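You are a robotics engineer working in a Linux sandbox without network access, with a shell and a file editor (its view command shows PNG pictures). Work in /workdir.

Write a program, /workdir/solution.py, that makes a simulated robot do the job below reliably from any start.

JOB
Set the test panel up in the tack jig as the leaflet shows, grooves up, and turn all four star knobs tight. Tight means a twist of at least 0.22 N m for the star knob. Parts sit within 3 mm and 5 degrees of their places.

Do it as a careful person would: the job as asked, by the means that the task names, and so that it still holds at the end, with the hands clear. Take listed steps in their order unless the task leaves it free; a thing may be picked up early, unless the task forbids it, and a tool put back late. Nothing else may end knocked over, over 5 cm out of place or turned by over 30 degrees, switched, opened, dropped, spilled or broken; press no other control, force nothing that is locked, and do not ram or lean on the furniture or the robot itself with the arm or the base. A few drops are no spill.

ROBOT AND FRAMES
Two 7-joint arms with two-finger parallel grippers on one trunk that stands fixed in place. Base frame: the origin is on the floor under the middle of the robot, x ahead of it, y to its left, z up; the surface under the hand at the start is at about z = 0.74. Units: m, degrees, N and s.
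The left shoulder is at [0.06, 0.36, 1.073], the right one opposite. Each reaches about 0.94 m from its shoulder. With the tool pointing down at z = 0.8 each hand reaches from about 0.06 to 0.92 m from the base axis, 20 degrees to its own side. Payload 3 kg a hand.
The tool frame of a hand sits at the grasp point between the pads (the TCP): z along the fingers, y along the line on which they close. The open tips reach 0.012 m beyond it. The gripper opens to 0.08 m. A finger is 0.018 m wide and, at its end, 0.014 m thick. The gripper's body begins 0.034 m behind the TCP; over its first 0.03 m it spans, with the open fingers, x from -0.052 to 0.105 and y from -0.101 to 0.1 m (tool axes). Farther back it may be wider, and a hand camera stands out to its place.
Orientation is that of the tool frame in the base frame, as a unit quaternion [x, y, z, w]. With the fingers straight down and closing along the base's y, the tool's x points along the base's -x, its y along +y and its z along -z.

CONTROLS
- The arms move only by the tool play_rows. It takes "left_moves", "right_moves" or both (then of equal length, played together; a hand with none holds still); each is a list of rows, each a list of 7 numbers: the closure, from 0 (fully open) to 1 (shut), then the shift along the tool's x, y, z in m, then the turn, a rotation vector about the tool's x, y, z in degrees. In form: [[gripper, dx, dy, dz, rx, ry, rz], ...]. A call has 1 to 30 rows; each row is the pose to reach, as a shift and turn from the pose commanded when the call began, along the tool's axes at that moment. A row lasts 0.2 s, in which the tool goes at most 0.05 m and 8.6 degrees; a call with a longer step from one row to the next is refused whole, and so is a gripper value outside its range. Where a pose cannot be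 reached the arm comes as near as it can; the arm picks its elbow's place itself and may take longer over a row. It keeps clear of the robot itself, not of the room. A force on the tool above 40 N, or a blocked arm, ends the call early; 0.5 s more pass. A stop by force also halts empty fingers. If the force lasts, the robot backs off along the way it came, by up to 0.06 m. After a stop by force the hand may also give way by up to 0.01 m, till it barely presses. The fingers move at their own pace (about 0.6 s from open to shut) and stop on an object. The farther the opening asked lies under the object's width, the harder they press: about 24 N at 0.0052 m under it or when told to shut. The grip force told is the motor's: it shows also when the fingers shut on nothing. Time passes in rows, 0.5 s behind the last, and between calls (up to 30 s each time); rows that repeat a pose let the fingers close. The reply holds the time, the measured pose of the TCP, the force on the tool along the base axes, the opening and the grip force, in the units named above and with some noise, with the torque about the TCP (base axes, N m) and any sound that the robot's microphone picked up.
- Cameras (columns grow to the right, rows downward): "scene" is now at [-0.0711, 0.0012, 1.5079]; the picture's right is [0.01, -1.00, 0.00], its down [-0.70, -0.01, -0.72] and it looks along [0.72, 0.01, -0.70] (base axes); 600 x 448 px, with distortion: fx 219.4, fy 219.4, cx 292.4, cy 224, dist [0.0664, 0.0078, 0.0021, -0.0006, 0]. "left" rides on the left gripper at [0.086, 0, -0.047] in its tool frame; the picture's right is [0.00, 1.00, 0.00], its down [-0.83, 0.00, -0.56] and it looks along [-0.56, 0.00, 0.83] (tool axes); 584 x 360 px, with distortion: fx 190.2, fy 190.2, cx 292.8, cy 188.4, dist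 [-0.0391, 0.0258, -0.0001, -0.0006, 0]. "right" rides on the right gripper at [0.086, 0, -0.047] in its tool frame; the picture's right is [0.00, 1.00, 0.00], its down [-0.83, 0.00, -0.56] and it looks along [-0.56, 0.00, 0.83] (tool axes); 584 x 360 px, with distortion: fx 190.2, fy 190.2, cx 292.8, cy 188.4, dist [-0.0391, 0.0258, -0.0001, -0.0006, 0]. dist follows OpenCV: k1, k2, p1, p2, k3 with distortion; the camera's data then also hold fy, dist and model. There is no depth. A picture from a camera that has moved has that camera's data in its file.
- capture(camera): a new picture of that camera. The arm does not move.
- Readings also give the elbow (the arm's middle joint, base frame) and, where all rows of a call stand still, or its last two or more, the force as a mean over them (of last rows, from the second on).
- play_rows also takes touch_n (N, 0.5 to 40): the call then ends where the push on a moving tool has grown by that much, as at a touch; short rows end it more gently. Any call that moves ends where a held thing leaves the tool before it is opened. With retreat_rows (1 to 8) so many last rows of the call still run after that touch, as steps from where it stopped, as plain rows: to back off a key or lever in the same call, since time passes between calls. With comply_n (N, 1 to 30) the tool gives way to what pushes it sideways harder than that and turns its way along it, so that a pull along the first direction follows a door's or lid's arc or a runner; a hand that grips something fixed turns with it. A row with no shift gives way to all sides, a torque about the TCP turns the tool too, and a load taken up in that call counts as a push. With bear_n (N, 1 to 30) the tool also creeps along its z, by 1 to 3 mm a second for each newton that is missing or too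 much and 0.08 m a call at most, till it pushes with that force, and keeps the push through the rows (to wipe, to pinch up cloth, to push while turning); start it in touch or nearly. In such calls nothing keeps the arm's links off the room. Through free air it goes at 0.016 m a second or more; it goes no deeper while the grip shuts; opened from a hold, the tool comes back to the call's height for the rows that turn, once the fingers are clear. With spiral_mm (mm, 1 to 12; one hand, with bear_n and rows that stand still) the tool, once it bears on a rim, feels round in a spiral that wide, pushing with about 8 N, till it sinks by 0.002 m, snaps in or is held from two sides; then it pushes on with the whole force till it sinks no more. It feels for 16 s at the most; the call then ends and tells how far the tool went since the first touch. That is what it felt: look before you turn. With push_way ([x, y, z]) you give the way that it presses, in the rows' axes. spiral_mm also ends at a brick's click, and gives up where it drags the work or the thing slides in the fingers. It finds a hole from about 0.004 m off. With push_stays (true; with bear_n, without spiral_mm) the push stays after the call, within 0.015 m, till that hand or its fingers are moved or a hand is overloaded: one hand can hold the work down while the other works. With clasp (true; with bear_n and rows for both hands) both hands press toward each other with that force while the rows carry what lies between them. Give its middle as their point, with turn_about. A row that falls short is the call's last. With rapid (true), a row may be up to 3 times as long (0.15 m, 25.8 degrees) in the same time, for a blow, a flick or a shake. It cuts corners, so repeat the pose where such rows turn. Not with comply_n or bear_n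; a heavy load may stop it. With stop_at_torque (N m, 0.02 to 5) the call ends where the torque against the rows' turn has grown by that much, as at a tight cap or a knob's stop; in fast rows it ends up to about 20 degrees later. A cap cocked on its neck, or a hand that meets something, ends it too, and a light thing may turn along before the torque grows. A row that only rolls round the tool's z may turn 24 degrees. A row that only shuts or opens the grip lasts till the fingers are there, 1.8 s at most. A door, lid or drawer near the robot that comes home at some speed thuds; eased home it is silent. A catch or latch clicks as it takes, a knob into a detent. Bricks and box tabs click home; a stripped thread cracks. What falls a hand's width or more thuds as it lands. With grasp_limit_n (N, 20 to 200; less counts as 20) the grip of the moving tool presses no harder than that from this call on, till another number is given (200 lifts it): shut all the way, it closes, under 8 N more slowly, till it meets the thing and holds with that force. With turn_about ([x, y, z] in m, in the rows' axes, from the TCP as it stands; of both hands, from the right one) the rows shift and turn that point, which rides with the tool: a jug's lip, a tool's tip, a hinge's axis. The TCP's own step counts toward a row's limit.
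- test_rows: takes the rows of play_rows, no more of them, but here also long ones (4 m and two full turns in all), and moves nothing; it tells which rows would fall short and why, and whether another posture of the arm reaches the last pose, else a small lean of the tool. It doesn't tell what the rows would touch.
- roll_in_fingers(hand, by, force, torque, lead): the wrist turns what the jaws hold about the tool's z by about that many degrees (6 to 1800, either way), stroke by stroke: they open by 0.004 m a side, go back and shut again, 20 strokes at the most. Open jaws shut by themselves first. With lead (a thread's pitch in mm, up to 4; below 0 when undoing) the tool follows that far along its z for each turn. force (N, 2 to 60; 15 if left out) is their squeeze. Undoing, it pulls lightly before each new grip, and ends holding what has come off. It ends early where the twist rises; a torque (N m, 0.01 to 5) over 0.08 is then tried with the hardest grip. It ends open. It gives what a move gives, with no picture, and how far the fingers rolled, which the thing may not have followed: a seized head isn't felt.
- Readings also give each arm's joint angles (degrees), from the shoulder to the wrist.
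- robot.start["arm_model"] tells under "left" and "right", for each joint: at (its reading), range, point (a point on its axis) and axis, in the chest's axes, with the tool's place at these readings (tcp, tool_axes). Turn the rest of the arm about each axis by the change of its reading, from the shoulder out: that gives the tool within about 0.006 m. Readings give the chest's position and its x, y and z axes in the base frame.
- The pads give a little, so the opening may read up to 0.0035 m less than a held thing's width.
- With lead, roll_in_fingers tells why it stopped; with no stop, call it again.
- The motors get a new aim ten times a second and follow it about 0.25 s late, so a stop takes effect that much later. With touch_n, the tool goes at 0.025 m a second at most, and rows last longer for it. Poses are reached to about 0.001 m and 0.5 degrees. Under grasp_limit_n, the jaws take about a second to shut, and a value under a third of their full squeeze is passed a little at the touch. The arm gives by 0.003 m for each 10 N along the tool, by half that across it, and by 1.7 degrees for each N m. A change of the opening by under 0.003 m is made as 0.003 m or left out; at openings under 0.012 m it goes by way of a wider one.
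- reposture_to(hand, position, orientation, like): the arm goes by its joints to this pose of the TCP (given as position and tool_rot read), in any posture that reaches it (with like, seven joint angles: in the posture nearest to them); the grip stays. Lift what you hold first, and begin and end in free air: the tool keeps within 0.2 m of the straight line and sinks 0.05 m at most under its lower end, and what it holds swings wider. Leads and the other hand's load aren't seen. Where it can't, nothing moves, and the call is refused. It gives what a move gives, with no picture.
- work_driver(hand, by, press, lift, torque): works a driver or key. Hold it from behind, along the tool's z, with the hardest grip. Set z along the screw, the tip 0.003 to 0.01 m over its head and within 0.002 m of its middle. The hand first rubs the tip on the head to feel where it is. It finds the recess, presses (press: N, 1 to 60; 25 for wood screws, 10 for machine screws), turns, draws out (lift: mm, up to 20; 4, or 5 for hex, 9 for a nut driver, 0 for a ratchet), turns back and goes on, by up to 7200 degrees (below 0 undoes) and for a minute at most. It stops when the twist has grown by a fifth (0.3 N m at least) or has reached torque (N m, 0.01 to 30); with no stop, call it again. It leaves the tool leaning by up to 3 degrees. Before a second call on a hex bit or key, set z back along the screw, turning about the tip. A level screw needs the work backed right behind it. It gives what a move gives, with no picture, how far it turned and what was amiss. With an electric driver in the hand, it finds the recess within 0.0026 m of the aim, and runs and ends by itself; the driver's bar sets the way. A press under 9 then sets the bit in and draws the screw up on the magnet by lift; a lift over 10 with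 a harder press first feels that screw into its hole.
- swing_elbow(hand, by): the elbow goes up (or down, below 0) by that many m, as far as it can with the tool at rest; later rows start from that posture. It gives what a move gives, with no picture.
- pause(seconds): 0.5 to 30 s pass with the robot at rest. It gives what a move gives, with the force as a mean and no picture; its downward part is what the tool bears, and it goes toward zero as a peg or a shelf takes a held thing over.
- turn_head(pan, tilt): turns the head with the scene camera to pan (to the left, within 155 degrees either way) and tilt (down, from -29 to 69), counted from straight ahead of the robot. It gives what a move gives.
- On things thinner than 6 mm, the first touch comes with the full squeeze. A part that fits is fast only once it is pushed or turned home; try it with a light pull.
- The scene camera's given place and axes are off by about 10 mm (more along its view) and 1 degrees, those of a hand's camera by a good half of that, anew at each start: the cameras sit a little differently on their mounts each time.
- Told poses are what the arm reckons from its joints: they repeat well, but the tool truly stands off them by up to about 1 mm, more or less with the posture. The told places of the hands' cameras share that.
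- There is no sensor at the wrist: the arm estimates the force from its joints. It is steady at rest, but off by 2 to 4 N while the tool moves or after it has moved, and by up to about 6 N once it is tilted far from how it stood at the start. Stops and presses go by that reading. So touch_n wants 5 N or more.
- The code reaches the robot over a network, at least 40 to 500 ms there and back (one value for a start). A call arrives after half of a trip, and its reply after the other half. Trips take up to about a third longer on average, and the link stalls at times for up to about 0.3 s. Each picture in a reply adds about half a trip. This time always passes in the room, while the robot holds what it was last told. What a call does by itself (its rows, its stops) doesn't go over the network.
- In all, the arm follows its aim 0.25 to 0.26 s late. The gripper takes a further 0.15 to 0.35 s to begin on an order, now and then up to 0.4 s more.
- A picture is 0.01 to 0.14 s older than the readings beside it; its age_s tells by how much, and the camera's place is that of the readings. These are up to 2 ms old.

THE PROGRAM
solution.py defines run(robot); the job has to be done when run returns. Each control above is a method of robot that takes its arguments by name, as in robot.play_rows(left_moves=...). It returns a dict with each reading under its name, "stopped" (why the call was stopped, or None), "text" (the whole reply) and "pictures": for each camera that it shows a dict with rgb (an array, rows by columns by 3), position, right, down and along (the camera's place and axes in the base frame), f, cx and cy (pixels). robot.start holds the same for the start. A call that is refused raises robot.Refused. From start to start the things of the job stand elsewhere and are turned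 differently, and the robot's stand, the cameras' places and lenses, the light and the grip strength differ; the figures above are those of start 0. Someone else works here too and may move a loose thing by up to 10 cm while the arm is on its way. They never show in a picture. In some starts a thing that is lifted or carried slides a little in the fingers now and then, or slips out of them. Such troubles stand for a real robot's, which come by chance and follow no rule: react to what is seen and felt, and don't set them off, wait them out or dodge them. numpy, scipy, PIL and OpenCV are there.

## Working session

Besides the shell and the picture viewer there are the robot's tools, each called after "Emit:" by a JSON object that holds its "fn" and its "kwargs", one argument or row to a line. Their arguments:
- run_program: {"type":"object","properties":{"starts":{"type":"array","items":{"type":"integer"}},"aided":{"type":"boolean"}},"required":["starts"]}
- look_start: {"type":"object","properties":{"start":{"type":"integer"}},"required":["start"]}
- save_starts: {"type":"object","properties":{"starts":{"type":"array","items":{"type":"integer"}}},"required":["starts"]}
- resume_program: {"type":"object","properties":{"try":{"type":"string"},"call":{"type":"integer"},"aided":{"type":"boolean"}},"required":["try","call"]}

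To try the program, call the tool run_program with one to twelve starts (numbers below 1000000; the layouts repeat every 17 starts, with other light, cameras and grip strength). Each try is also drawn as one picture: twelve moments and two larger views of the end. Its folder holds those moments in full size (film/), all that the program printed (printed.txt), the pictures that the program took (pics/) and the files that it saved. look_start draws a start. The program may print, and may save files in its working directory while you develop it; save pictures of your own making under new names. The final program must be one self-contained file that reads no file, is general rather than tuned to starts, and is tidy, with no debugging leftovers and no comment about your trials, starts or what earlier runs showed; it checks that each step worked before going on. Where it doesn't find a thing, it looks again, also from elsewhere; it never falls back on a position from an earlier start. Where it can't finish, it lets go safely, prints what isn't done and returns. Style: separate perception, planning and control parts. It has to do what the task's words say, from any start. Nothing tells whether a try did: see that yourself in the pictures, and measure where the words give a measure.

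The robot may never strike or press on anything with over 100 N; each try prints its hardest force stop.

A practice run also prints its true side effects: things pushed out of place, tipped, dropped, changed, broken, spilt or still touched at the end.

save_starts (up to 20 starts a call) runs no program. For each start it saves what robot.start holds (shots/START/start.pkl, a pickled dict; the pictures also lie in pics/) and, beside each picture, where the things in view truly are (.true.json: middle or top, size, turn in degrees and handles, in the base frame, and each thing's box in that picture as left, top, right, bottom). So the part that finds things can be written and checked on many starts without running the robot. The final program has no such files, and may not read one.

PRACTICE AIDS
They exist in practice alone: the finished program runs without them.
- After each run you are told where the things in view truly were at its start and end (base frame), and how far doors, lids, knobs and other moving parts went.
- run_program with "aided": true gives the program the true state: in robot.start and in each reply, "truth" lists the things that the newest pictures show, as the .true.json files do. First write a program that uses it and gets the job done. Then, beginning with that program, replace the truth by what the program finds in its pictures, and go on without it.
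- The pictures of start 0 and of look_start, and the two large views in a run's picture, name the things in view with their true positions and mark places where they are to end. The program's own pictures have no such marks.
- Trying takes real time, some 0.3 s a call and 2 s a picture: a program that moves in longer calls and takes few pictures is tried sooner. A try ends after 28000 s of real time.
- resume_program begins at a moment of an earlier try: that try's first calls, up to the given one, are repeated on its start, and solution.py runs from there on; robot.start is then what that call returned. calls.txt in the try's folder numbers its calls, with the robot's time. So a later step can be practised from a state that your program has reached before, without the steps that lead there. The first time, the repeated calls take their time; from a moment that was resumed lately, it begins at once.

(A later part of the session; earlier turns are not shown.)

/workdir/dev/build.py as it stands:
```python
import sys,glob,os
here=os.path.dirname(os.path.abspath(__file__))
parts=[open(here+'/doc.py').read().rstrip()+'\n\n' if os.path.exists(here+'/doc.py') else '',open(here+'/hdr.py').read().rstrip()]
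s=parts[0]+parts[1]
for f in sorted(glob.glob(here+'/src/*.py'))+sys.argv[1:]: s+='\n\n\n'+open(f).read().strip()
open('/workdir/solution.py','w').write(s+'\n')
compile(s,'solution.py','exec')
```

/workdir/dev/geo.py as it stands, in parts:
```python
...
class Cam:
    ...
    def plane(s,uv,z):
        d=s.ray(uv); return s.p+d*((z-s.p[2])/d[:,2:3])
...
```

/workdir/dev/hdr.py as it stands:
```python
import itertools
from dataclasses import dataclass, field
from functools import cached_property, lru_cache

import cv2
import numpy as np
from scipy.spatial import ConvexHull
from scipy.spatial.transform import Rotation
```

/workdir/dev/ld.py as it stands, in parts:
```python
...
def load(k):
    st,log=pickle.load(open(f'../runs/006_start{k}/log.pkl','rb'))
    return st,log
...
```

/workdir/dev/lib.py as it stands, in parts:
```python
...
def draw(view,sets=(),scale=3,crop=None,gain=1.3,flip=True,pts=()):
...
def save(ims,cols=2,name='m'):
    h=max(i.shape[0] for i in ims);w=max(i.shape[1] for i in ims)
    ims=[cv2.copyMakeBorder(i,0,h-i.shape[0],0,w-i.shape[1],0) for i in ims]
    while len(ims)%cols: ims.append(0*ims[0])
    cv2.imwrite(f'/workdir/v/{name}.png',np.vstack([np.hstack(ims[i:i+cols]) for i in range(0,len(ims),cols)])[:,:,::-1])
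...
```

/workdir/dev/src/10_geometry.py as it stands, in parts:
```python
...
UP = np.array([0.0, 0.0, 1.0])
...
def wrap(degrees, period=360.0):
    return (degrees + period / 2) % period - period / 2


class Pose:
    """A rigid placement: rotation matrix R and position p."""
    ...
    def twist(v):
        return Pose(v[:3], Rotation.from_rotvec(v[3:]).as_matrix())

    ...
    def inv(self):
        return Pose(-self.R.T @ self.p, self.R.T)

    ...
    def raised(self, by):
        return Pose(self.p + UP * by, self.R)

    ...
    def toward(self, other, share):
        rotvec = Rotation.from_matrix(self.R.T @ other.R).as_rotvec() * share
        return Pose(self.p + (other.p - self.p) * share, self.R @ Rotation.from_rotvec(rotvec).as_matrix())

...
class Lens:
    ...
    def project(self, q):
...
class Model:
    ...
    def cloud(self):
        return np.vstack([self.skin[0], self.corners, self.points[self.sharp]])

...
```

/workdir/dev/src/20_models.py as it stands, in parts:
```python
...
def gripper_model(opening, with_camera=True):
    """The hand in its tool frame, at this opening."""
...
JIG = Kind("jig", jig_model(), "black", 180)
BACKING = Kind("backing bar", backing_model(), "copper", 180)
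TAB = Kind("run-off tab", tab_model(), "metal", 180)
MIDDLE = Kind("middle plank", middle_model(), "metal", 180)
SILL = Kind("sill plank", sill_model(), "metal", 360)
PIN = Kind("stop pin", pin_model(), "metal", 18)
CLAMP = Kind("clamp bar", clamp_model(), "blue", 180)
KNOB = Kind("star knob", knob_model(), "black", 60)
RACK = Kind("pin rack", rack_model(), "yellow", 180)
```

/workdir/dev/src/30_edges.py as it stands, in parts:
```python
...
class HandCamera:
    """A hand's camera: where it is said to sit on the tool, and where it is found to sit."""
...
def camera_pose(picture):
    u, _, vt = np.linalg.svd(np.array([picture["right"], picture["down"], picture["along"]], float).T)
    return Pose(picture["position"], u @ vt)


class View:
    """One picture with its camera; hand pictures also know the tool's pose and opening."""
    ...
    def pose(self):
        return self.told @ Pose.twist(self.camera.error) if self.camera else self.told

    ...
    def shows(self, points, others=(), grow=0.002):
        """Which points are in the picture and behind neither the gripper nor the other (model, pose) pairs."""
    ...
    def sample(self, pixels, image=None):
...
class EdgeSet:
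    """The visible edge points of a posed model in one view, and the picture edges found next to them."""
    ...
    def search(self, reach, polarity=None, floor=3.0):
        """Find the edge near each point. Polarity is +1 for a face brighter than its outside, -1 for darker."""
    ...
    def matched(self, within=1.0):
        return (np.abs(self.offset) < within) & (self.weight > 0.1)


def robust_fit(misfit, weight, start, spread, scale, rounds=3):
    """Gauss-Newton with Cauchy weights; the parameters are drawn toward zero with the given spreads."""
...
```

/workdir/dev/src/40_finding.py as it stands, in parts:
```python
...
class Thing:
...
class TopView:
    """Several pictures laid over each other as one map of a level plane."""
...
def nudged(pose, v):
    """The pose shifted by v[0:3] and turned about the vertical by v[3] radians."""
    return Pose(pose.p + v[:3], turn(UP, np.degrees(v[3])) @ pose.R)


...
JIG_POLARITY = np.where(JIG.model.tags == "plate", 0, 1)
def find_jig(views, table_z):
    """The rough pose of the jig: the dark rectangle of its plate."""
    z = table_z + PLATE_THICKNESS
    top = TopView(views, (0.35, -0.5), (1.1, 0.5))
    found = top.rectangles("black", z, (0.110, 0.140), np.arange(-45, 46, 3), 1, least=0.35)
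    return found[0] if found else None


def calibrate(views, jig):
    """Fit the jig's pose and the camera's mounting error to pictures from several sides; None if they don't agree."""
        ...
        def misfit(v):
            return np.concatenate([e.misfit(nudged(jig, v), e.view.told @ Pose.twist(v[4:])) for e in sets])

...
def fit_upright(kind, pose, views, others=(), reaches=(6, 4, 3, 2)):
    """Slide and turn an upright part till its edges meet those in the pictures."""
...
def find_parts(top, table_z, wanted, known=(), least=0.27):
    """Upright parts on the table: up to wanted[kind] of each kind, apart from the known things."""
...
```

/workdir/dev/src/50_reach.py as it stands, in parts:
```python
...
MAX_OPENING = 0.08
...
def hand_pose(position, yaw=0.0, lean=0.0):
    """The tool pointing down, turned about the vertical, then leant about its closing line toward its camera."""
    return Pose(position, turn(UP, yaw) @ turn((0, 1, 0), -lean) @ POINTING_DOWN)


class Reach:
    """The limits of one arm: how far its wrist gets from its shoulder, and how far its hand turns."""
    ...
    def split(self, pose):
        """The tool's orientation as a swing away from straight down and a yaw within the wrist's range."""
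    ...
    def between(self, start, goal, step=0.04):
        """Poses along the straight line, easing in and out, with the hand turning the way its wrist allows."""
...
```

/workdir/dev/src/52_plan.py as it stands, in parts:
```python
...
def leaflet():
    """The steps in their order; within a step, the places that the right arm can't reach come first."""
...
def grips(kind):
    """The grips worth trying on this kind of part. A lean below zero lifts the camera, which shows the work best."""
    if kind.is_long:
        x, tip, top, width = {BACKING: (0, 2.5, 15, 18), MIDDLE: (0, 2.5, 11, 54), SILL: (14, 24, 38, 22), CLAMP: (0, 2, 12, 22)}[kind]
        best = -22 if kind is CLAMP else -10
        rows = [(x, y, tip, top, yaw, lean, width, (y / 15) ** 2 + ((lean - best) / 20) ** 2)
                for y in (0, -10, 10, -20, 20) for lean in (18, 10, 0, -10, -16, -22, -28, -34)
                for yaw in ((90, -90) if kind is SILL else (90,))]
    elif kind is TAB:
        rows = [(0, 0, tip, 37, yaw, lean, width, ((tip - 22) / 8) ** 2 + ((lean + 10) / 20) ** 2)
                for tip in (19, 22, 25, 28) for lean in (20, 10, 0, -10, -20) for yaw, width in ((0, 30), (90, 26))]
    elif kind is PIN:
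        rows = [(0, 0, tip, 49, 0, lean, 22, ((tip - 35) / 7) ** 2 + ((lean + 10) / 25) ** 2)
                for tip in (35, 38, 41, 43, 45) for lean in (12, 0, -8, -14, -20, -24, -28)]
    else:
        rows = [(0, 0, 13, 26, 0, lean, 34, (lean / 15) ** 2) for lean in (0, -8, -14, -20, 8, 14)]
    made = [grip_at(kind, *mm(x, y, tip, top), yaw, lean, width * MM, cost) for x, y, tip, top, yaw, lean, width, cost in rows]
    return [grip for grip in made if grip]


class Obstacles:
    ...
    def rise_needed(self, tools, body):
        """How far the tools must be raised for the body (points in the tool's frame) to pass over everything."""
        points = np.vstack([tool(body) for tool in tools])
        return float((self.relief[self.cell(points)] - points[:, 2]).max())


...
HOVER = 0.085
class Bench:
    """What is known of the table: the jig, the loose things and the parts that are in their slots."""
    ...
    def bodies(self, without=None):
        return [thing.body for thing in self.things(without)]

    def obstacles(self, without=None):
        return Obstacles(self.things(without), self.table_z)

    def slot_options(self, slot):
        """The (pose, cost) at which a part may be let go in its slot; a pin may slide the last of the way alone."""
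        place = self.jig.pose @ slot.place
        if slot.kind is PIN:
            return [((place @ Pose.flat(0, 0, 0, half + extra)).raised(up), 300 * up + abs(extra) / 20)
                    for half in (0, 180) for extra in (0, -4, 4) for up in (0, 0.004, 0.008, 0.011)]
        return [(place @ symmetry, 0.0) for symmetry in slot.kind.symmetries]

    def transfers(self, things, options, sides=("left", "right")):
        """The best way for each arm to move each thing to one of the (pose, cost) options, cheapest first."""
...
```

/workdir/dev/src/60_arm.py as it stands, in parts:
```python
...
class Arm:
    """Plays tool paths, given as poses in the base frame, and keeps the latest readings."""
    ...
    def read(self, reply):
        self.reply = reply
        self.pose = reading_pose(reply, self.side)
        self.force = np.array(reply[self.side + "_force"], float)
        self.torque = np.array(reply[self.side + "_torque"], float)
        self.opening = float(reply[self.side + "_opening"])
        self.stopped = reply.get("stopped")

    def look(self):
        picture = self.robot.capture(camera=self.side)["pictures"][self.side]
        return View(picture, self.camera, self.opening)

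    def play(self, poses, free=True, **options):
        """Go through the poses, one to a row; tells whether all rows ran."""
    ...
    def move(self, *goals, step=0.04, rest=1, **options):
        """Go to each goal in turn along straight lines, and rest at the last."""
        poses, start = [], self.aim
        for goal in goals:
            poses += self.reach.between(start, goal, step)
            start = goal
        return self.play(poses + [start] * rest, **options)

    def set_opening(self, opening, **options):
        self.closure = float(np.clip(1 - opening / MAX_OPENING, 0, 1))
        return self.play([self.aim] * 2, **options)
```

```bash
cd /workdir/dev; python - <<'EOF'
p='src/52_plan.py'; s=open(p).read()
s=s.replace('''        rows = [(0, 0, tip, 49, 0, lean, 22, ((tip - 35) / 7) ** 2 + ((lean + 10) / 25) ** 2)
                for tip in (35, 38, 41, 43, 45) for lean in (12, 0, -8, -14, -20, -24, -28)]''','''        rows = [(x, 0, tip, 49, 0, lean, 22, ((tip - 35) / 5) ** 2 + ((lean + 10) / 25) ** 2 + (x / 3) ** 2)
                for tip in (35, 38, 41, 43, 45) for lean in (12, 0, -8, -14, -20, -24) for x in ((0, -1.5, -3) if lean < -10 else (0,))]''')
open(p,'w').write(s)
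EOF
cat >> src/40_finding.py <<'EOF'


def fit_jig(jig, view, others):
    """The jig's pose as this one picture shows it, which takes out the arm's own error at this place."""
    x = np.zeros(4)
    for reach in (5, 3, 2):
        edges = EdgeSet(view, JIG.model, nudged(jig, x), others, jig_edges).search(reach, JIG_POLARITY)
        x, _ = robust_fit(lambda v: edges.misfit(nudged(jig, v)), 0.3 * edges.weight, x,
                          (0.001, 0.001, 0.0003, 0.01), max(reach / 4, 0.5), 2)
    return nudged(jig, x), edges


def fit_held(kind, held, view, others, reaches=(9, 6, 4, 3, 2)):
    """The pose in the tool's frame of a part between the pads, which leave it free to slide and swing in their plane."""
    x = np.zeros(6)
    spread = (0.003, 0.0005, 0.0007, 0.01, 0.05, 0.01)
    for reach in reaches:
        edges = EdgeSet(view, kind.model, view.tool @ Pose.twist(x) @ held, others).search(reach)
        x, _ = robust_fit(lambda v: edges.misfit(view.tool @ Pose.twist(v) @ held), 0.3 * edges.weight, x,
                          spread, max(reach / 4, 0.5), 2)
    return Pose.twist(x) @ held, edges
EOF
cat > src/70_work.py <<'EOF'
# ======================================================================
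# Control: the job
# ======================================================================

NOMINAL_TABLE_Z = 0.74
PARTS = {BACKING: 2, TAB: 4, MIDDLE: 1, SILL: 2, PIN: 4, CLAMP: 2, KNOB: 4, RACK: 1}


class Setback(Exception):
    """A step didn't work out; the hand is empty and clear, and the step can be planned anew."""


class Fitter:
    def __init__(self, robot):
        self.robot = robot
        self.arms = {side: Arm(robot, side, Reach(robot.start, side)) for side in ("left", "right")}
        self.busy = set(self.arms)
        self.jig_for = {}
        self.bench = None

    def use(self, side):
        """The arm on this side, with the other one out of its way."""
        for other in self.busy - {side}:
            self.park(self.arms[other])
        self.busy.add(side)
        return self.arms[side]

    def park(self, arm):
        arm.closure = 0.0
        goal = hand_pose((0.42, arm.reach.sign * 0.56, NOMINAL_TABLE_Z + 0.24))
        self.travel(arm, goal) if self.bench else arm.move(goal)
        self.busy.discard(arm.side)

    def travel(self, arm, goal, load=None, rest=2):
        """Up, over whatever lies in the way, and down to the goal. `load` is (thing, its pose in the tool's frame)."""
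        body = gripper_model(round(arm.opening, 2)).cloud[::3]
        if load:
            body = np.vstack([body, load[1](load[0].kind.model.cloud[::2])])
        level = [pose.raised(-pose.p[2]) for pose in [arm.aim, *arm.reach.between(arm.aim, goal, 0.01)]]
        height = self.bench.obstacles(load and load[0]).rise_needed(level, body) + 0.012
        over = [pose.raised(max(height - pose.p[2], 0)) for pose in (arm.aim, goal)]
        return arm.move(*over, goal, rest=rest)

    def picture_from(self, arm, pose):
        self.travel(arm, pose) if self.bench else arm.move(pose, rest=2)
        return arm.look()

    def get_bearings(self):
        """Find the jig, fit each hand's camera to it, and find the parts."""
        views = []
        for arm in self.arms.values():
            arm.move(hand_pose((0.62, arm.reach.sign * 0.27, NOMINAL_TABLE_Z + 0.28), 0, -15), rest=2)
            views.append(arm.first_look(NOMINAL_TABLE_Z))
        rough = find_jig(views, NOMINAL_TABLE_Z)
        for side in self.arms:
            arm = self.use(side)
            s = arm.reach.sign
            stands = (((-0.03, 0, 0.13), 0, 0), ((-0.07, 0, 0.125), 0, 20), ((-0.02, s * 0.03, 0.135), -90, 0), ((-0.04, s * 0.05, 0.14), -180, 0))
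            close = [self.picture_from(arm, hand_pose(rough.p + offset, s * yaw, lean)) for offset, yaw, lean in stands]
            self.jig_for[side] = calibrate(close, rough)
            for x, y, yaw, lean in ((0.78, 0.36, -90, -5), (0.80, 0.30, 0, 0), (0.64, 0.30, 0, -15)):
                views.append(self.picture_from(arm, hand_pose((x, s * y, rough.p[2] + 0.17), s * yaw, lean)))
        jig = self.jig_for["left"].toward(self.jig_for["right"], 0.5)
        self.bench = Bench({side: arm.reach for side, arm in self.arms.items()}, jig, [])
        top = TopView(views, (0.45, -0.62), (1.05, 0.62))
        self.bench.loose = find_parts(top, self.bench.table_z, PARTS, [self.bench.jig])

    def take(self, plan):
        """Look once more from just above, then grip the part and lift it. Gives its pose in the tool's frame."""
        arm, thing = self.use(plan.side), plan.thing
        arm.closure = 1 - plan.take.opening / MAX_OPENING
        view = self.picture_from(arm, plan.take.tool.raised(HOVER))
        seen = fit_upright(thing.kind, plan.take.part, [view], self.bench.bodies(thing))
        if seen.score < 0.2:
            raise Setback(f"the {thing.kind.name} isn't where it was")
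        if thing.kind is PIN:
            seen.pose.R = plan.take.part.R
        thing.pose = seen.pose
        tool = seen.pose @ plan.grip.tool
        arm.move(tool.raised(0.04), rest=0)
        if not arm.move(tool, step=0.01, rest=1, touch_n=12):
            arm.move(tool.raised(HOVER))
            raise Setback(f"the fingers met something beside the {thing.kind.name}")
        arm.set_opening(0.0)
        if not -0.005 < arm.opening - plan.grip.width < 0.003:
            arm.set_opening(plan.take.opening)
            arm.move(tool.raised(HOVER))
            raise Setback(f"the grip missed the {thing.kind.name}")
        held = arm.pose.inv() @ seen.pose
        nominal = plan.grip.tool.inv()
        held = Pose((held.p[0], nominal.p[1], held.p[2]), nominal.R)
        arm.move(arm.aim.raised(0.02), step=0.01, rest=0)
        return held
EOF
python - <<'EOF'
p='/workdir/dev/src/60_arm.py'; s=open(p).read()
s=s.replace('''    def look(self):''','''    def first_look(self, table_z):
        """A picture at rest, which also tells where the camera is said to sit and what the table top looks like."""
        picture = self.robot.capture(camera=self.side)["pictures"][self.side]
        self.camera = HandCamera(self.pose.inv() @ camera_pose(picture))
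        view = View(picture, self.camera, self.opening)
        spots = np.stack(np.meshgrid(np.arange(0.58, 0.92, 0.01), np.arange(-0.5, 0.5, 0.01), [table_z]), -1).reshape(-1, 3)
        self.camera.table_tone = np.median(view.sample(view.project(spots[view.shows(spots)]), view.tone), axis=0)
        return view

    def look(self):''')
open(p,'w').write(s)
EOF
cat > x_dev.py <<'EOF'
# ---- development harness
import pickle,time,traceback,os
KINDS={k.name:k for k in (BACKING,TAB,MIDDLE,SILL,PIN,CLAMP,KNOB,RACK,JIG)}
LOG=[]; VIEWS=[]; LINES=[]; CALLS=[0]; TRUTH=[None]
def plain(x):
    if isinstance(x,Pose): return ('Pose',x.p.copy(),x.R.copy())
    if isinstance(x,Kind): return ('Kind',x.name)
    if isinstance(x,Model): return ('Model',[k.name for k in KINDS.values() if k.model is x][0])
    if isinstance(x,Thing): return ('Thing',x.kind.name,plain(x.pose),x.score)
    if isinstance(x,View): return ('View',x.number)
    if isinstance(x,(list,tuple)): return [plain(y) for y in x]
    if isinstance(x,dict): return {(k.name if hasattr(k,'name') else k):plain(v) for k,v in x.items()}
    if isinstance(x,(int,float,str,np.ndarray,np.generic,type(None))): return x
    return None
def rich(x):
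    if isinstance(x,tuple):
        if x[0]=='Pose': return Pose(x[1],x[2])
        if x[0]=='Kind': return KINDS[x[1]]
        if x[0]=='Thing': return Thing(KINDS[x[1]],rich(x[2]),x[3])
    if isinstance(x,list): return [rich(y) for y in x]
    if isinstance(x,dict): return {k:rich(v) for k,v in x.items()}
    return x
def note(*a):
    LINES.append(f'[{CALLS[0]}] '+' '.join(str(x) for x in a)); open('notes.txt','a').write(LINES[-1]+'\n')
def M(v): return np.round(np.asarray(v)*1000,1).tolist()
def D(pose): return f"{M(pose.p)} {np.round(Rotation.from_matrix(pose.R).as_rotvec(degrees=True),1).tolist()}"
_init=View.__init__
def _view_init(self,picture,camera=None,opening=0.08):
    _init(self,picture,camera,opening); self.number=len(VIEWS); VIEWS.append((dict(picture),camera,opening,CALLS[0]))
View.__init__=_view_init
DEPTH=[0]
def traced(f):
    def g(*a,**k):
        args=plain(a); DEPTH[0]+=1
        try: r=f(*a,**k)
        finally: DEPTH[0]-=1
        if not DEPTH[0]: LOG.append((f.__name__,CALLS[0],args,plain(k),plain(r),TRUTH[0]))
        return r
    return g
for _n in ('fit_upright','fit_held','fit_jig','find_parts','calibrate','fit_seated','check_held','find_tipped'):
    if _n in globals(): globals()[_n]=traced(globals()[_n])
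class Spy:
    def __init__(s,r): s.r=r; s.start=r.start; s.Refused=r.Refused
    def __getattr__(s,n):
        def call(**k):
            CALLS[0]+=1; rep=getattr(s.r,n)(**k)
            if rep.get('truth'): TRUTH[0]=rep['truth']
            if n!='capture':
                sd='left' if 'left_moves' in k or k.get('hand')=='left' else 'right'
                o={a:b for a,b in k.items() if 'moves' not in a}
                snd=[l for l in rep.get('text','').split('\n') if 'ound' in l or 'heard' in l]
                open('trace.txt','a').write(f"[{CALLS[0]}] t={rep['time_s']} {n} {sd} n={len(k.get(sd+'_moves',[]))} {o} p={M(rep[sd+'_position'])} F={rep[sd+'_force']} T={rep[sd+'_torque']} open={rep[sd+'_opening']} grip={rep[sd+'_grip_force']} j4={rep[sd+'_joint angles'][3]} j7={rep[sd+'_joint angles'][6]} stop={rep.get('stopped')} {snd}\n")
            s.last=rep
            return rep
        return call
def truth_near(kind,pose):
    best=None
    for t in TRUTH[0] or []:
        if t['name']==kind.name:
            d=np.array(t['centre'])-pose(kind.middle)
            if best is None or np.linalg.norm(d)<np.linalg.norm(best[0]): best=(d,t)
    return f"true {M(best[0])} yaw {wrap(best[1]['yaw']+90-pose.yaw,min(kind.period,180)):.1f} tilt {best[1]['tilt']}" if best else ''
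def snapshot(F,name):
    slots=getattr(F,'slots',[])
    pickle.dump(plain(dict(cams={s:(a.camera.told,a.camera.error,a.camera.table_tone) for s,a in F.arms.items()},jig_for=F.jig_for,jig=F.bench.jig.pose,loose=F.bench.loose,
        fitted=[(s.kind.name,s.name,t) for s,t in F.bench.fitted.items()],busy=list(F.busy),model=None))|dict(start={k:F.robot.start[k] for k in('chest position','arm_model')}),open(f'{name}.pkl','wb'))
def restore(robot,path,steps):
    d=pickle.load(open(path,'rb'))
    robot.start={**d.pop('start'),**robot.start}
    d=rich(d); F=Fitter(robot)
    for s,a in F.arms.items():
        a.camera=HandCamera(d['cams'][s][0]); a.camera.error,a.camera.table_tone=d['cams'][s][1:]
    F.jig_for=d['jig_for']; F.busy=set(d['busy']); F.bench=Bench({s:a.reach for s,a in F.arms.items()},d['jig'],d['loose'])
    for k,n,t in d['fitted']: F.bench.fitted[[s for st in steps for s in st if s.kind.name==k and s.name==n][0]]=t
    return F
def dump():
    cams={id(c):(plain(c.told),c.error,c.table_tone) for p,c,o,n in VIEWS if c}
    pickle.dump((LOG,[(p,cams.get(id(c)),o,n) for p,c,o,n in VIEWS]),open('log.pkl','wb'))
def harness(body):
    def run(robot):
        try: body(Spy(robot))
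        except Exception: note(traceback.format_exc()); print(traceback.format_exc()[-600:])
        dump()
    return run
EOF
cat > x_exp.py <<'EOF'
def put(F,plan,held,slot):
    arm=F.arms[plan.side]; thing=plan.thing; B=F.bench
    local=B.jig.pose.inv()@plan.leave.part
    goal=F.jig_for[arm.side]@local
    F.travel(arm,(goal@held.inv()).raised(slot.entry+0.006),(thing,held))
    view=arm.look(); others=B.bodies(thing)
    h2,e=fit_held(thing.kind,held,view,others)
    jig,e2=fit_jig(F.jig_for[arm.side],view,others[1:]+[(thing.kind.model,view.tool@h2)])
    note(' held nominal dev',D(held@plan.grip.tool),'vision',D(h2@held.inv()),f'{e.matched().mean():.2f}/{len(e.index)}','jig',D(F.jig_for[arm.side].inv()@jig),f'{e2.matched().mean():.2f}/{len(e2.index)}',truth_near(thing.kind,view.tool@h2),'open',arm.opening)
    goal=jig@local; tool=goal@h2.inv()
    arm.move(tool.raised(slot.entry+0.003),step=0.005,rest=1)
    note(' above',D(tool.inv()@arm.pose.raised(-slot.entry-0.003)),arm.force)
    ok=arm.move(tool.raised(-0.002),step=0.002,rest=0,touch_n=6,free=False)
    note(' down',ok,M(arm.pose.p-tool.p),arm.force,arm.stopped)
    if arm.pose.p[2]-tool.p[2]>0.002:
        arm.play([arm.aim]*3,bear_n=8,spiral_mm=3,push_way=(arm.aim.R.T@-UP).tolist(),free=False)
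        note(' spiral',M(arm.pose.p-tool.p),arm.force,F.robot.last['text'][:300].replace('\n',' '))
        arm.aim=arm.pose
    arm.set_opening(plan.leave.opening)
    arm.move(arm.aim.raised(0.07),step=0.02,rest=2)
    view=arm.look()
    B.loose.remove(thing); thing.pose=B.jig.pose@slot.place; B.fitted[slot]=thing
    note(' end',truth_near(thing.kind,thing.pose))
def main(robot):
    F=Fitter(robot); F.get_bearings(); B=F.bench
    note('jig',{s:D(j) for s,j in F.jig_for.items()},len(B.loose)); snapshot(F,'s0'); note('snapshot s0')
    steps=leaflet()
    for step in steps[:4]:
        for slot in step:
            plans=B.transfers([t for t in B.loose if t.kind is slot.kind],B.slot_options(slot))
            if not plans: note('no plan',slot.kind.name,slot.name); continue
            p=plans[0]; note(slot.kind.name,slot.name,p.side,round(p.cost,1))
            try: held=F.take(p)
            except Setback as e: note(e); continue
            put(F,p,held,slot)
    snapshot(F,'s1'); note('snapshot s1')
    for a in F.arms.values(): F.park(a)
run=harness(main)
EOF
python build.py x_dev.py x_exp.py
```

```text
(no output)
```

Emit:
{"fn": "run_program", "kwargs": {
  "starts": [0],
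  "aided": true
}}

```text
start 0: the program ran to its end; ended at 317 s after 138 calls; force stops 0; side effects: none; picture: runs/007_start0/film.png
truly, at the start (base frame, m): stop pin middle [0.743, -0.17, 0.77], turned -82.0 degrees; stop pin middle [0.75, -0.221, 0.77], turned -82.0 degrees; stop pin middle [0.758, -0.273, 0.77], turned -82.0 degrees; stop pin middle [0.765, -0.324, 0.77], turned -82.0 degrees; backing bar middle [0.571, 0.332, 0.747], turned -81.0 degrees; sill plank middle [0.893, 0.319, 0.759], turned -104.0 degrees; clamp bar middle [0.82, -0.27, 0.746], turned -93.0 degrees; backing bar middle [0.618, 0.307, 0.747], turned -91.0 degrees; sill plank middle [0.677, 0.298, 0.759], turned 96.0 degrees; clamp bar middle [0.927, -0.268, 0.746], turned -84.0 degrees; middle plank middle [0.797, 0.366, 0.751], turned -94.0 degrees; run-off tab middle [0.591, -0.084, 0.758], turned -72.0 degrees; run-off tab middle [0.563, -0.179, 0.758], turned -92.0 degrees; run-off tab middle [0.587, -0.27, 0.758], turned -86.0 degrees; run-off tab middle [0.621, -0.331, 0.758], turned -94.0 degrees; star knob middle [0.642, -0.153, 0.753], turned -8.0 degrees
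truly, at the end (base frame, m): stop pin middle [0.743, -0.17, 0.77], turned -82.0 degrees; stop pin middle [0.75, -0.221, 0.77], turned -82.0 degrees; stop pin middle [0.758, -0.273, 0.77], turned -82.0 degrees; stop pin middle [0.765, -0.324, 0.77], turned -82.0 degrees; sill plank middle [0.893, 0.319, 0.759], turned -104.0 degrees; clamp bar middle [0.82, -0.27, 0.746], turned -93.0 degrees; backing bar middle [0.618, 0.307, 0.747], turned -91.0 degrees; sill plank middle [0.706, 0.053, 0.794], turned 94.0 degrees; clamp bar middle [0.927, -0.268, 0.746], turned -84.0 degrees; middle plank middle [0.761, 0.049, 0.783], turned -90.0 degrees; run-off tab middle [0.777, 0.146, 0.778], turned -90.0 degrees; run-off tab middle [0.733, 0.149, 0.78], turned 90.0 degrees; run-off tab middle [0.777, -0.046, 0.778], turned 90.0 degrees; run-off tab middle [0.733, -0.046, 0.778], turned -89.0 degrees; star knob middle [0.642, -0.153, 0.753], turned -8.0 degrees; star knob middle [0.675, -0.208, 0.753], turned -1.0 degrees
```

```bash
cd /workdir; cat runs/007_start0/notes.txt | cut -c1-330; head -30 runs/007_start0/calls.txt | tail -4 | cut -c1-200
```

```text
[34] jig {'left': '[755.2, 49.2, 760.2] [0.0, 0.0, -0.3]', 'right': '[755.2, 50.2, 761.1] [0.0, 0.0, 0.5]'} 20
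[34] snapshot s0
[34] backing bar far left 0.6
[44]  held nominal dev [-0.0, 0.0, 0.5] [0.0, 0.0, 0.0] vision [-0.0, -0.2, -0.1] [0.0, 0.0, -0.1] 0.81/162 jig [-0.0, 0.5, 0.2] [0.0, 0.0, 0.0] 0.80/488 true [0.3, -0.5, 0.0] yaw -0.1 tilt 0 open 0.0179
[45]  above [-0.2, 0.1, 0.0] [0.3, -0.1, -0.3] [ 0.8 -0.5 -1.8]
[46]  down True [0.3, 0.5, 0.3] [-0.7 -0.4  3.2] None
[49]  end true [-0.2, 0.3, -1.1] yaw -0.1 tilt 0
[49] no plan backing bar near
[49] run-off tab far left left 0.1
[58]  held nominal dev [0.4, 0.0, -0.4] [0.0, 0.0, 0.0] vision [-1.3, -0.1, -0.0] [-0.1, 0.5, 0.0] 0.73/83 jig [-0.8, 0.1, -0.0] [0.0, 0.0, 0.0] 0.98/467 true [0.7, 0.7, -0.2] yaw 0.1 tilt 1 open 0.0296
[59]  above [-0.2, -0.3, 0.9] [-0.1, 0.0, -0.1] [ 0.  -0.7  0. ]
[60]  down False [-0.1, 0.0, 4.2] [ 0.1 -0.5  0.3] stopped in row 6 (left hand): the force on the tool changed by as much as was asked; the commanded pose now lies on the row's line, as far along as the tool got
[61]  spiral [-2.4, 0.9, 0.2] [ 0.5 -0.8  1.6] time_s: 138.8 left_position: [0.7748, 0.146, 0.7956] left_tool_rot: [0.996, -0.002, 0.092, -0.002] left_force: [0.5, -0.8, 1.6] left_mean force: [0.05, -0.23, 6.68] left_torque: [0.13, 0.17, -0.09] left_opening: 0.0296 left_grip_force: 23.6 left_joint angles: [-3.6, 55.7, 25.8, 82.9
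[64]  end true [0.0, 0.3, -1.1] yaw -0.1 tilt 0
[64] run-off tab near left left 0.0
[73]  held nominal dev [-0.1, 0.0, -0.0] [0.0, 0.0, 0.0] vision [-1.1, -0.2, 0.3] [0.0, 0.6, -0.1] 0.71/87 jig [-0.2, -0.1, 0.2] [0.0, 0.0, 0.0] 0.99/540 true [-1.4, 0.8, 0.2] yaw -0.1 tilt 0 open 0.0296
[74]  above [-0.3, 0.2, -0.2] [0.1, 0.2, -0.2] [ 1.5 -1.8  0.5]
[75]  down True [0.5, 0.1, -0.3] [ 1.  -1.3  4.5] None
[78]  end true [0.0, -0.7, -1.1] yaw -0.1 tilt 0
[78] run-off tab far right right 0.1
[88]  held nominal dev [-0.7, 0.0, 0.2] [0.0, 0.0, 0.0] vision [-1.7, 0.1, -0.1] [-0.1, 1.0, 0.0] 0.95/82 jig [-1.0, -0.8, -0.3] [0.0, 0.0, -0.1] 0.95/476 true [2.2, 0.5, 0.1] yaw -0.4 tilt 0 open 0.0296
[89]  above [-0.6, -0.3, -0.0] [-0.1, 0.0, -0.4] [ 0.8  0.1 -0.2]
[90]  down False [-0.8, 0.2, 4.2] [ 0.6 -0.6  1. ] stopped in row 6 (right hand): the force on the tool changed by as much as was asked; the commanded pose now lies on the row's line, as far along as the tool got
[91]  spiral [-3.6, -0.6, -0.2] [ 1.2 -0.4  2.7] time_s: 203.9 left_position: [0.4198, 0.5593, 0.9802] left_tool_rot: [0.001, 1.0, 0.0, 0.0] left_force: [0.3, -0.7, -1.0] left_mean force: [0.96, -1.09, -0.1] left_torque: [0.04, 0.07, -0.13] left_opening: 0.08 left_grip_force: 0.0 left_joint angles: [-10.1, -16.8, -19.3, 150.6, -
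[94]  end true [-0.3, 0.3, -1.1] yaw -0.1 tilt 0
[94] run-off tab near right right 0.1
[103]  held nominal dev [0.2, 0.0, 0.4] [0.0, 0.0, 0.0] vision [-1.0, 0.0, -0.1] [-0.0, 1.2, 0.0] 0.75/96 jig [0.2, 0.4, 0.5] [0.0, 0.0, -0.1] 0.98/519 true [-2.0, -0.2, -0.3] yaw 0.5 tilt 0 open 0.0296
[104]  above [0.0, -0.7, -0.1] [-0.0, 0.1, 0.1] [1.9 1.5 1.5]
[105]  down True [1.0, 0.2, -0.6] [0.1 0.5 4.4] None
[108]  end true [-0.3, 0.3, -1.1] yaw 0.9 tilt 0
[108] middle plank  left 0.1
[117]  held nominal dev [0.8, 0.0, -0.1] [0.0, 0.0, 0.0] vision [0.5, -0.4, -0.4] [0.1, -0.0, 0.2] 0.86/232 jig [0.2, -0.3, 0.4] [0.0, 0.0, -0.0] 0.95/317 true [0.2, 1.3, -1.5] yaw 0.5 tilt 0 open 0.0538
[118]  above [-0.7, -0.2, -0.0] [0.2, -0.1, -0.1] [-0.3 -0.6 -2.1]
[119]  down False [0.3, -0.2, 0.4] [ 0.4 -0.7 -1.7] stopped in row 16 (left hand): the force on the tool changed by as much as was asked; the commanded pose now lies on the row's line, as far along as the tool got
[122]  end true [-2.2, -0.7, -4.6] yaw -0.1 tilt 13
[122] sill plank near left 0.0
[130]  held nominal dev [-0.4, 0.0, 0.7] [0.0, 0.0, 0.0] vision [0.7, -0.3, -0.3] [-0.1, 0.2, 0.2] 0.85/135 jig [0.3, -0.4, 0.2] [0.0, 0.0, 0.0] 0.99/309 true [0.1, 0.8, -0.7] yaw 0.4 tilt 0 open 0.0218
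[131]  above [-0.2, -0.1, 1.0] [0.3, 0.0, 0.3] [ 1.2 -0.5 -2.2]
[132]  down False [-0.3, -0.3, 2.1] [ 1.2 -0.1 -0.4] stopped in row 15 (left hand): the force on the tool changed by as much as was asked; the commanded pose now lies on the row's line, as far along as the tool got
[133]  spiral [-2.5, 2.3, -0.1] [-0.3 -4.2  2.7] time_s: 304.5 left_position: [0.6918, 0.0503, 0.8131] left_tool_rot: [0.681, 0.727, 0.058, -0.061] left_force: [-0.3, -4.2, 2.7] left_mean force: [0.49, 0.52, 5.06] left_torque: [0.09, -0.02, -0.26] left_opening: 0.0218 left_grip_force: 24.1 left_joint angles: [24.8, 49.0, 3.9, 82
[136]  end true [-1.7, 3.4, -0.6] yaw 3.9 tilt 0
[136] no plan sill plank far
[136] snapshot s1
27 51.7 s play_rows
28 51.8 s capture
29 56.6 s play_rows
30 56.6 s capture
```

```bash
cd /workdir/dev; cat > rl.py <<'EOF'
from lib import *
KINDS={k.name:k for k in (BACKING,TAB,MIDDLE,SILL,PIN,CLAMP,KNOB,RACK,JIG)}
class Run:
    def __init__(s,name):
        s.dir=glob.glob(f'/workdir/runs/{name}*')[0]; s.log,s.raw=pickle.load(open(s.dir+'/log.pkl','rb')); s.cams={}; s.v={}
    def view(s,i):
        if i not in s.v:
            p,c,o,n=s.raw[i]; cam=None
            if c:
                key=tuple(c[1])
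                if key not in s.cams: s.cams[key]=HandCamera(Pose(c[0][1],c[0][2])); s.cams[key].error=c[1]; s.cams[key].table_tone=c[2]
                cam=s.cams[key]
            s.v[i]=View(p,cam,o); s.v[i].call=n
        return s.v[i]
    def at(s,call): return s.view([i for i,r in enumerate(s.raw) if r[3]<=call][-1])
    def rich(s,x):
        if isinstance(x,tuple):
            if x[0]=='Pose': return Pose(x[1],x[2])
            if x[0]=='Kind': return KINDS[x[1]]
            if x[0]=='Model': return KINDS[x[1]].model
            if x[0]=='Thing': return Thing(KINDS[x[1]],s.rich(x[2]),x[3])
            if x[0]=='View': return s.view(x[1])
        if isinstance(x,list): return [s.rich(y) for y in x]
        if isinstance(x,dict): return {k:s.rich(v) for k,v in x.items()}
        return x
    def calls(s,name): return [(n,s.rich(a),s.rich(k),s.rich(r),t) for f,n,a,k,r,t in s.log if f==name]
def M(v): return np.round(np.asarray(v)*1000,1).tolist()
def D(pose): return f"{M(pose.p)} {np.round(Rotation.from_matrix(pose.R).as_rotvec(degrees=True),1).tolist()}"
def around(view,pts,m=25):
    u=view.project(pts); h,w=view.rgb.shape[:2]
    return (*np.clip(u.min(0)-m,0,(w,h)),*np.clip(u.max(0)+m,0,(w,h)))
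EOF
python - <<'EOF'
from rl import *
R=Run('007'); ims=[]
for n,(kind,held,view,others),k,r,t in R.calls('fit_held'):
    if kind is TAB:
        e=EdgeSet(view,kind.model,view.tool@held,others).search(3)
        ims.append(draw(view,[e],5,(232,215,352,350),1.2))
save(ims[:3],3)
EOF
```

```text
(no output)
```

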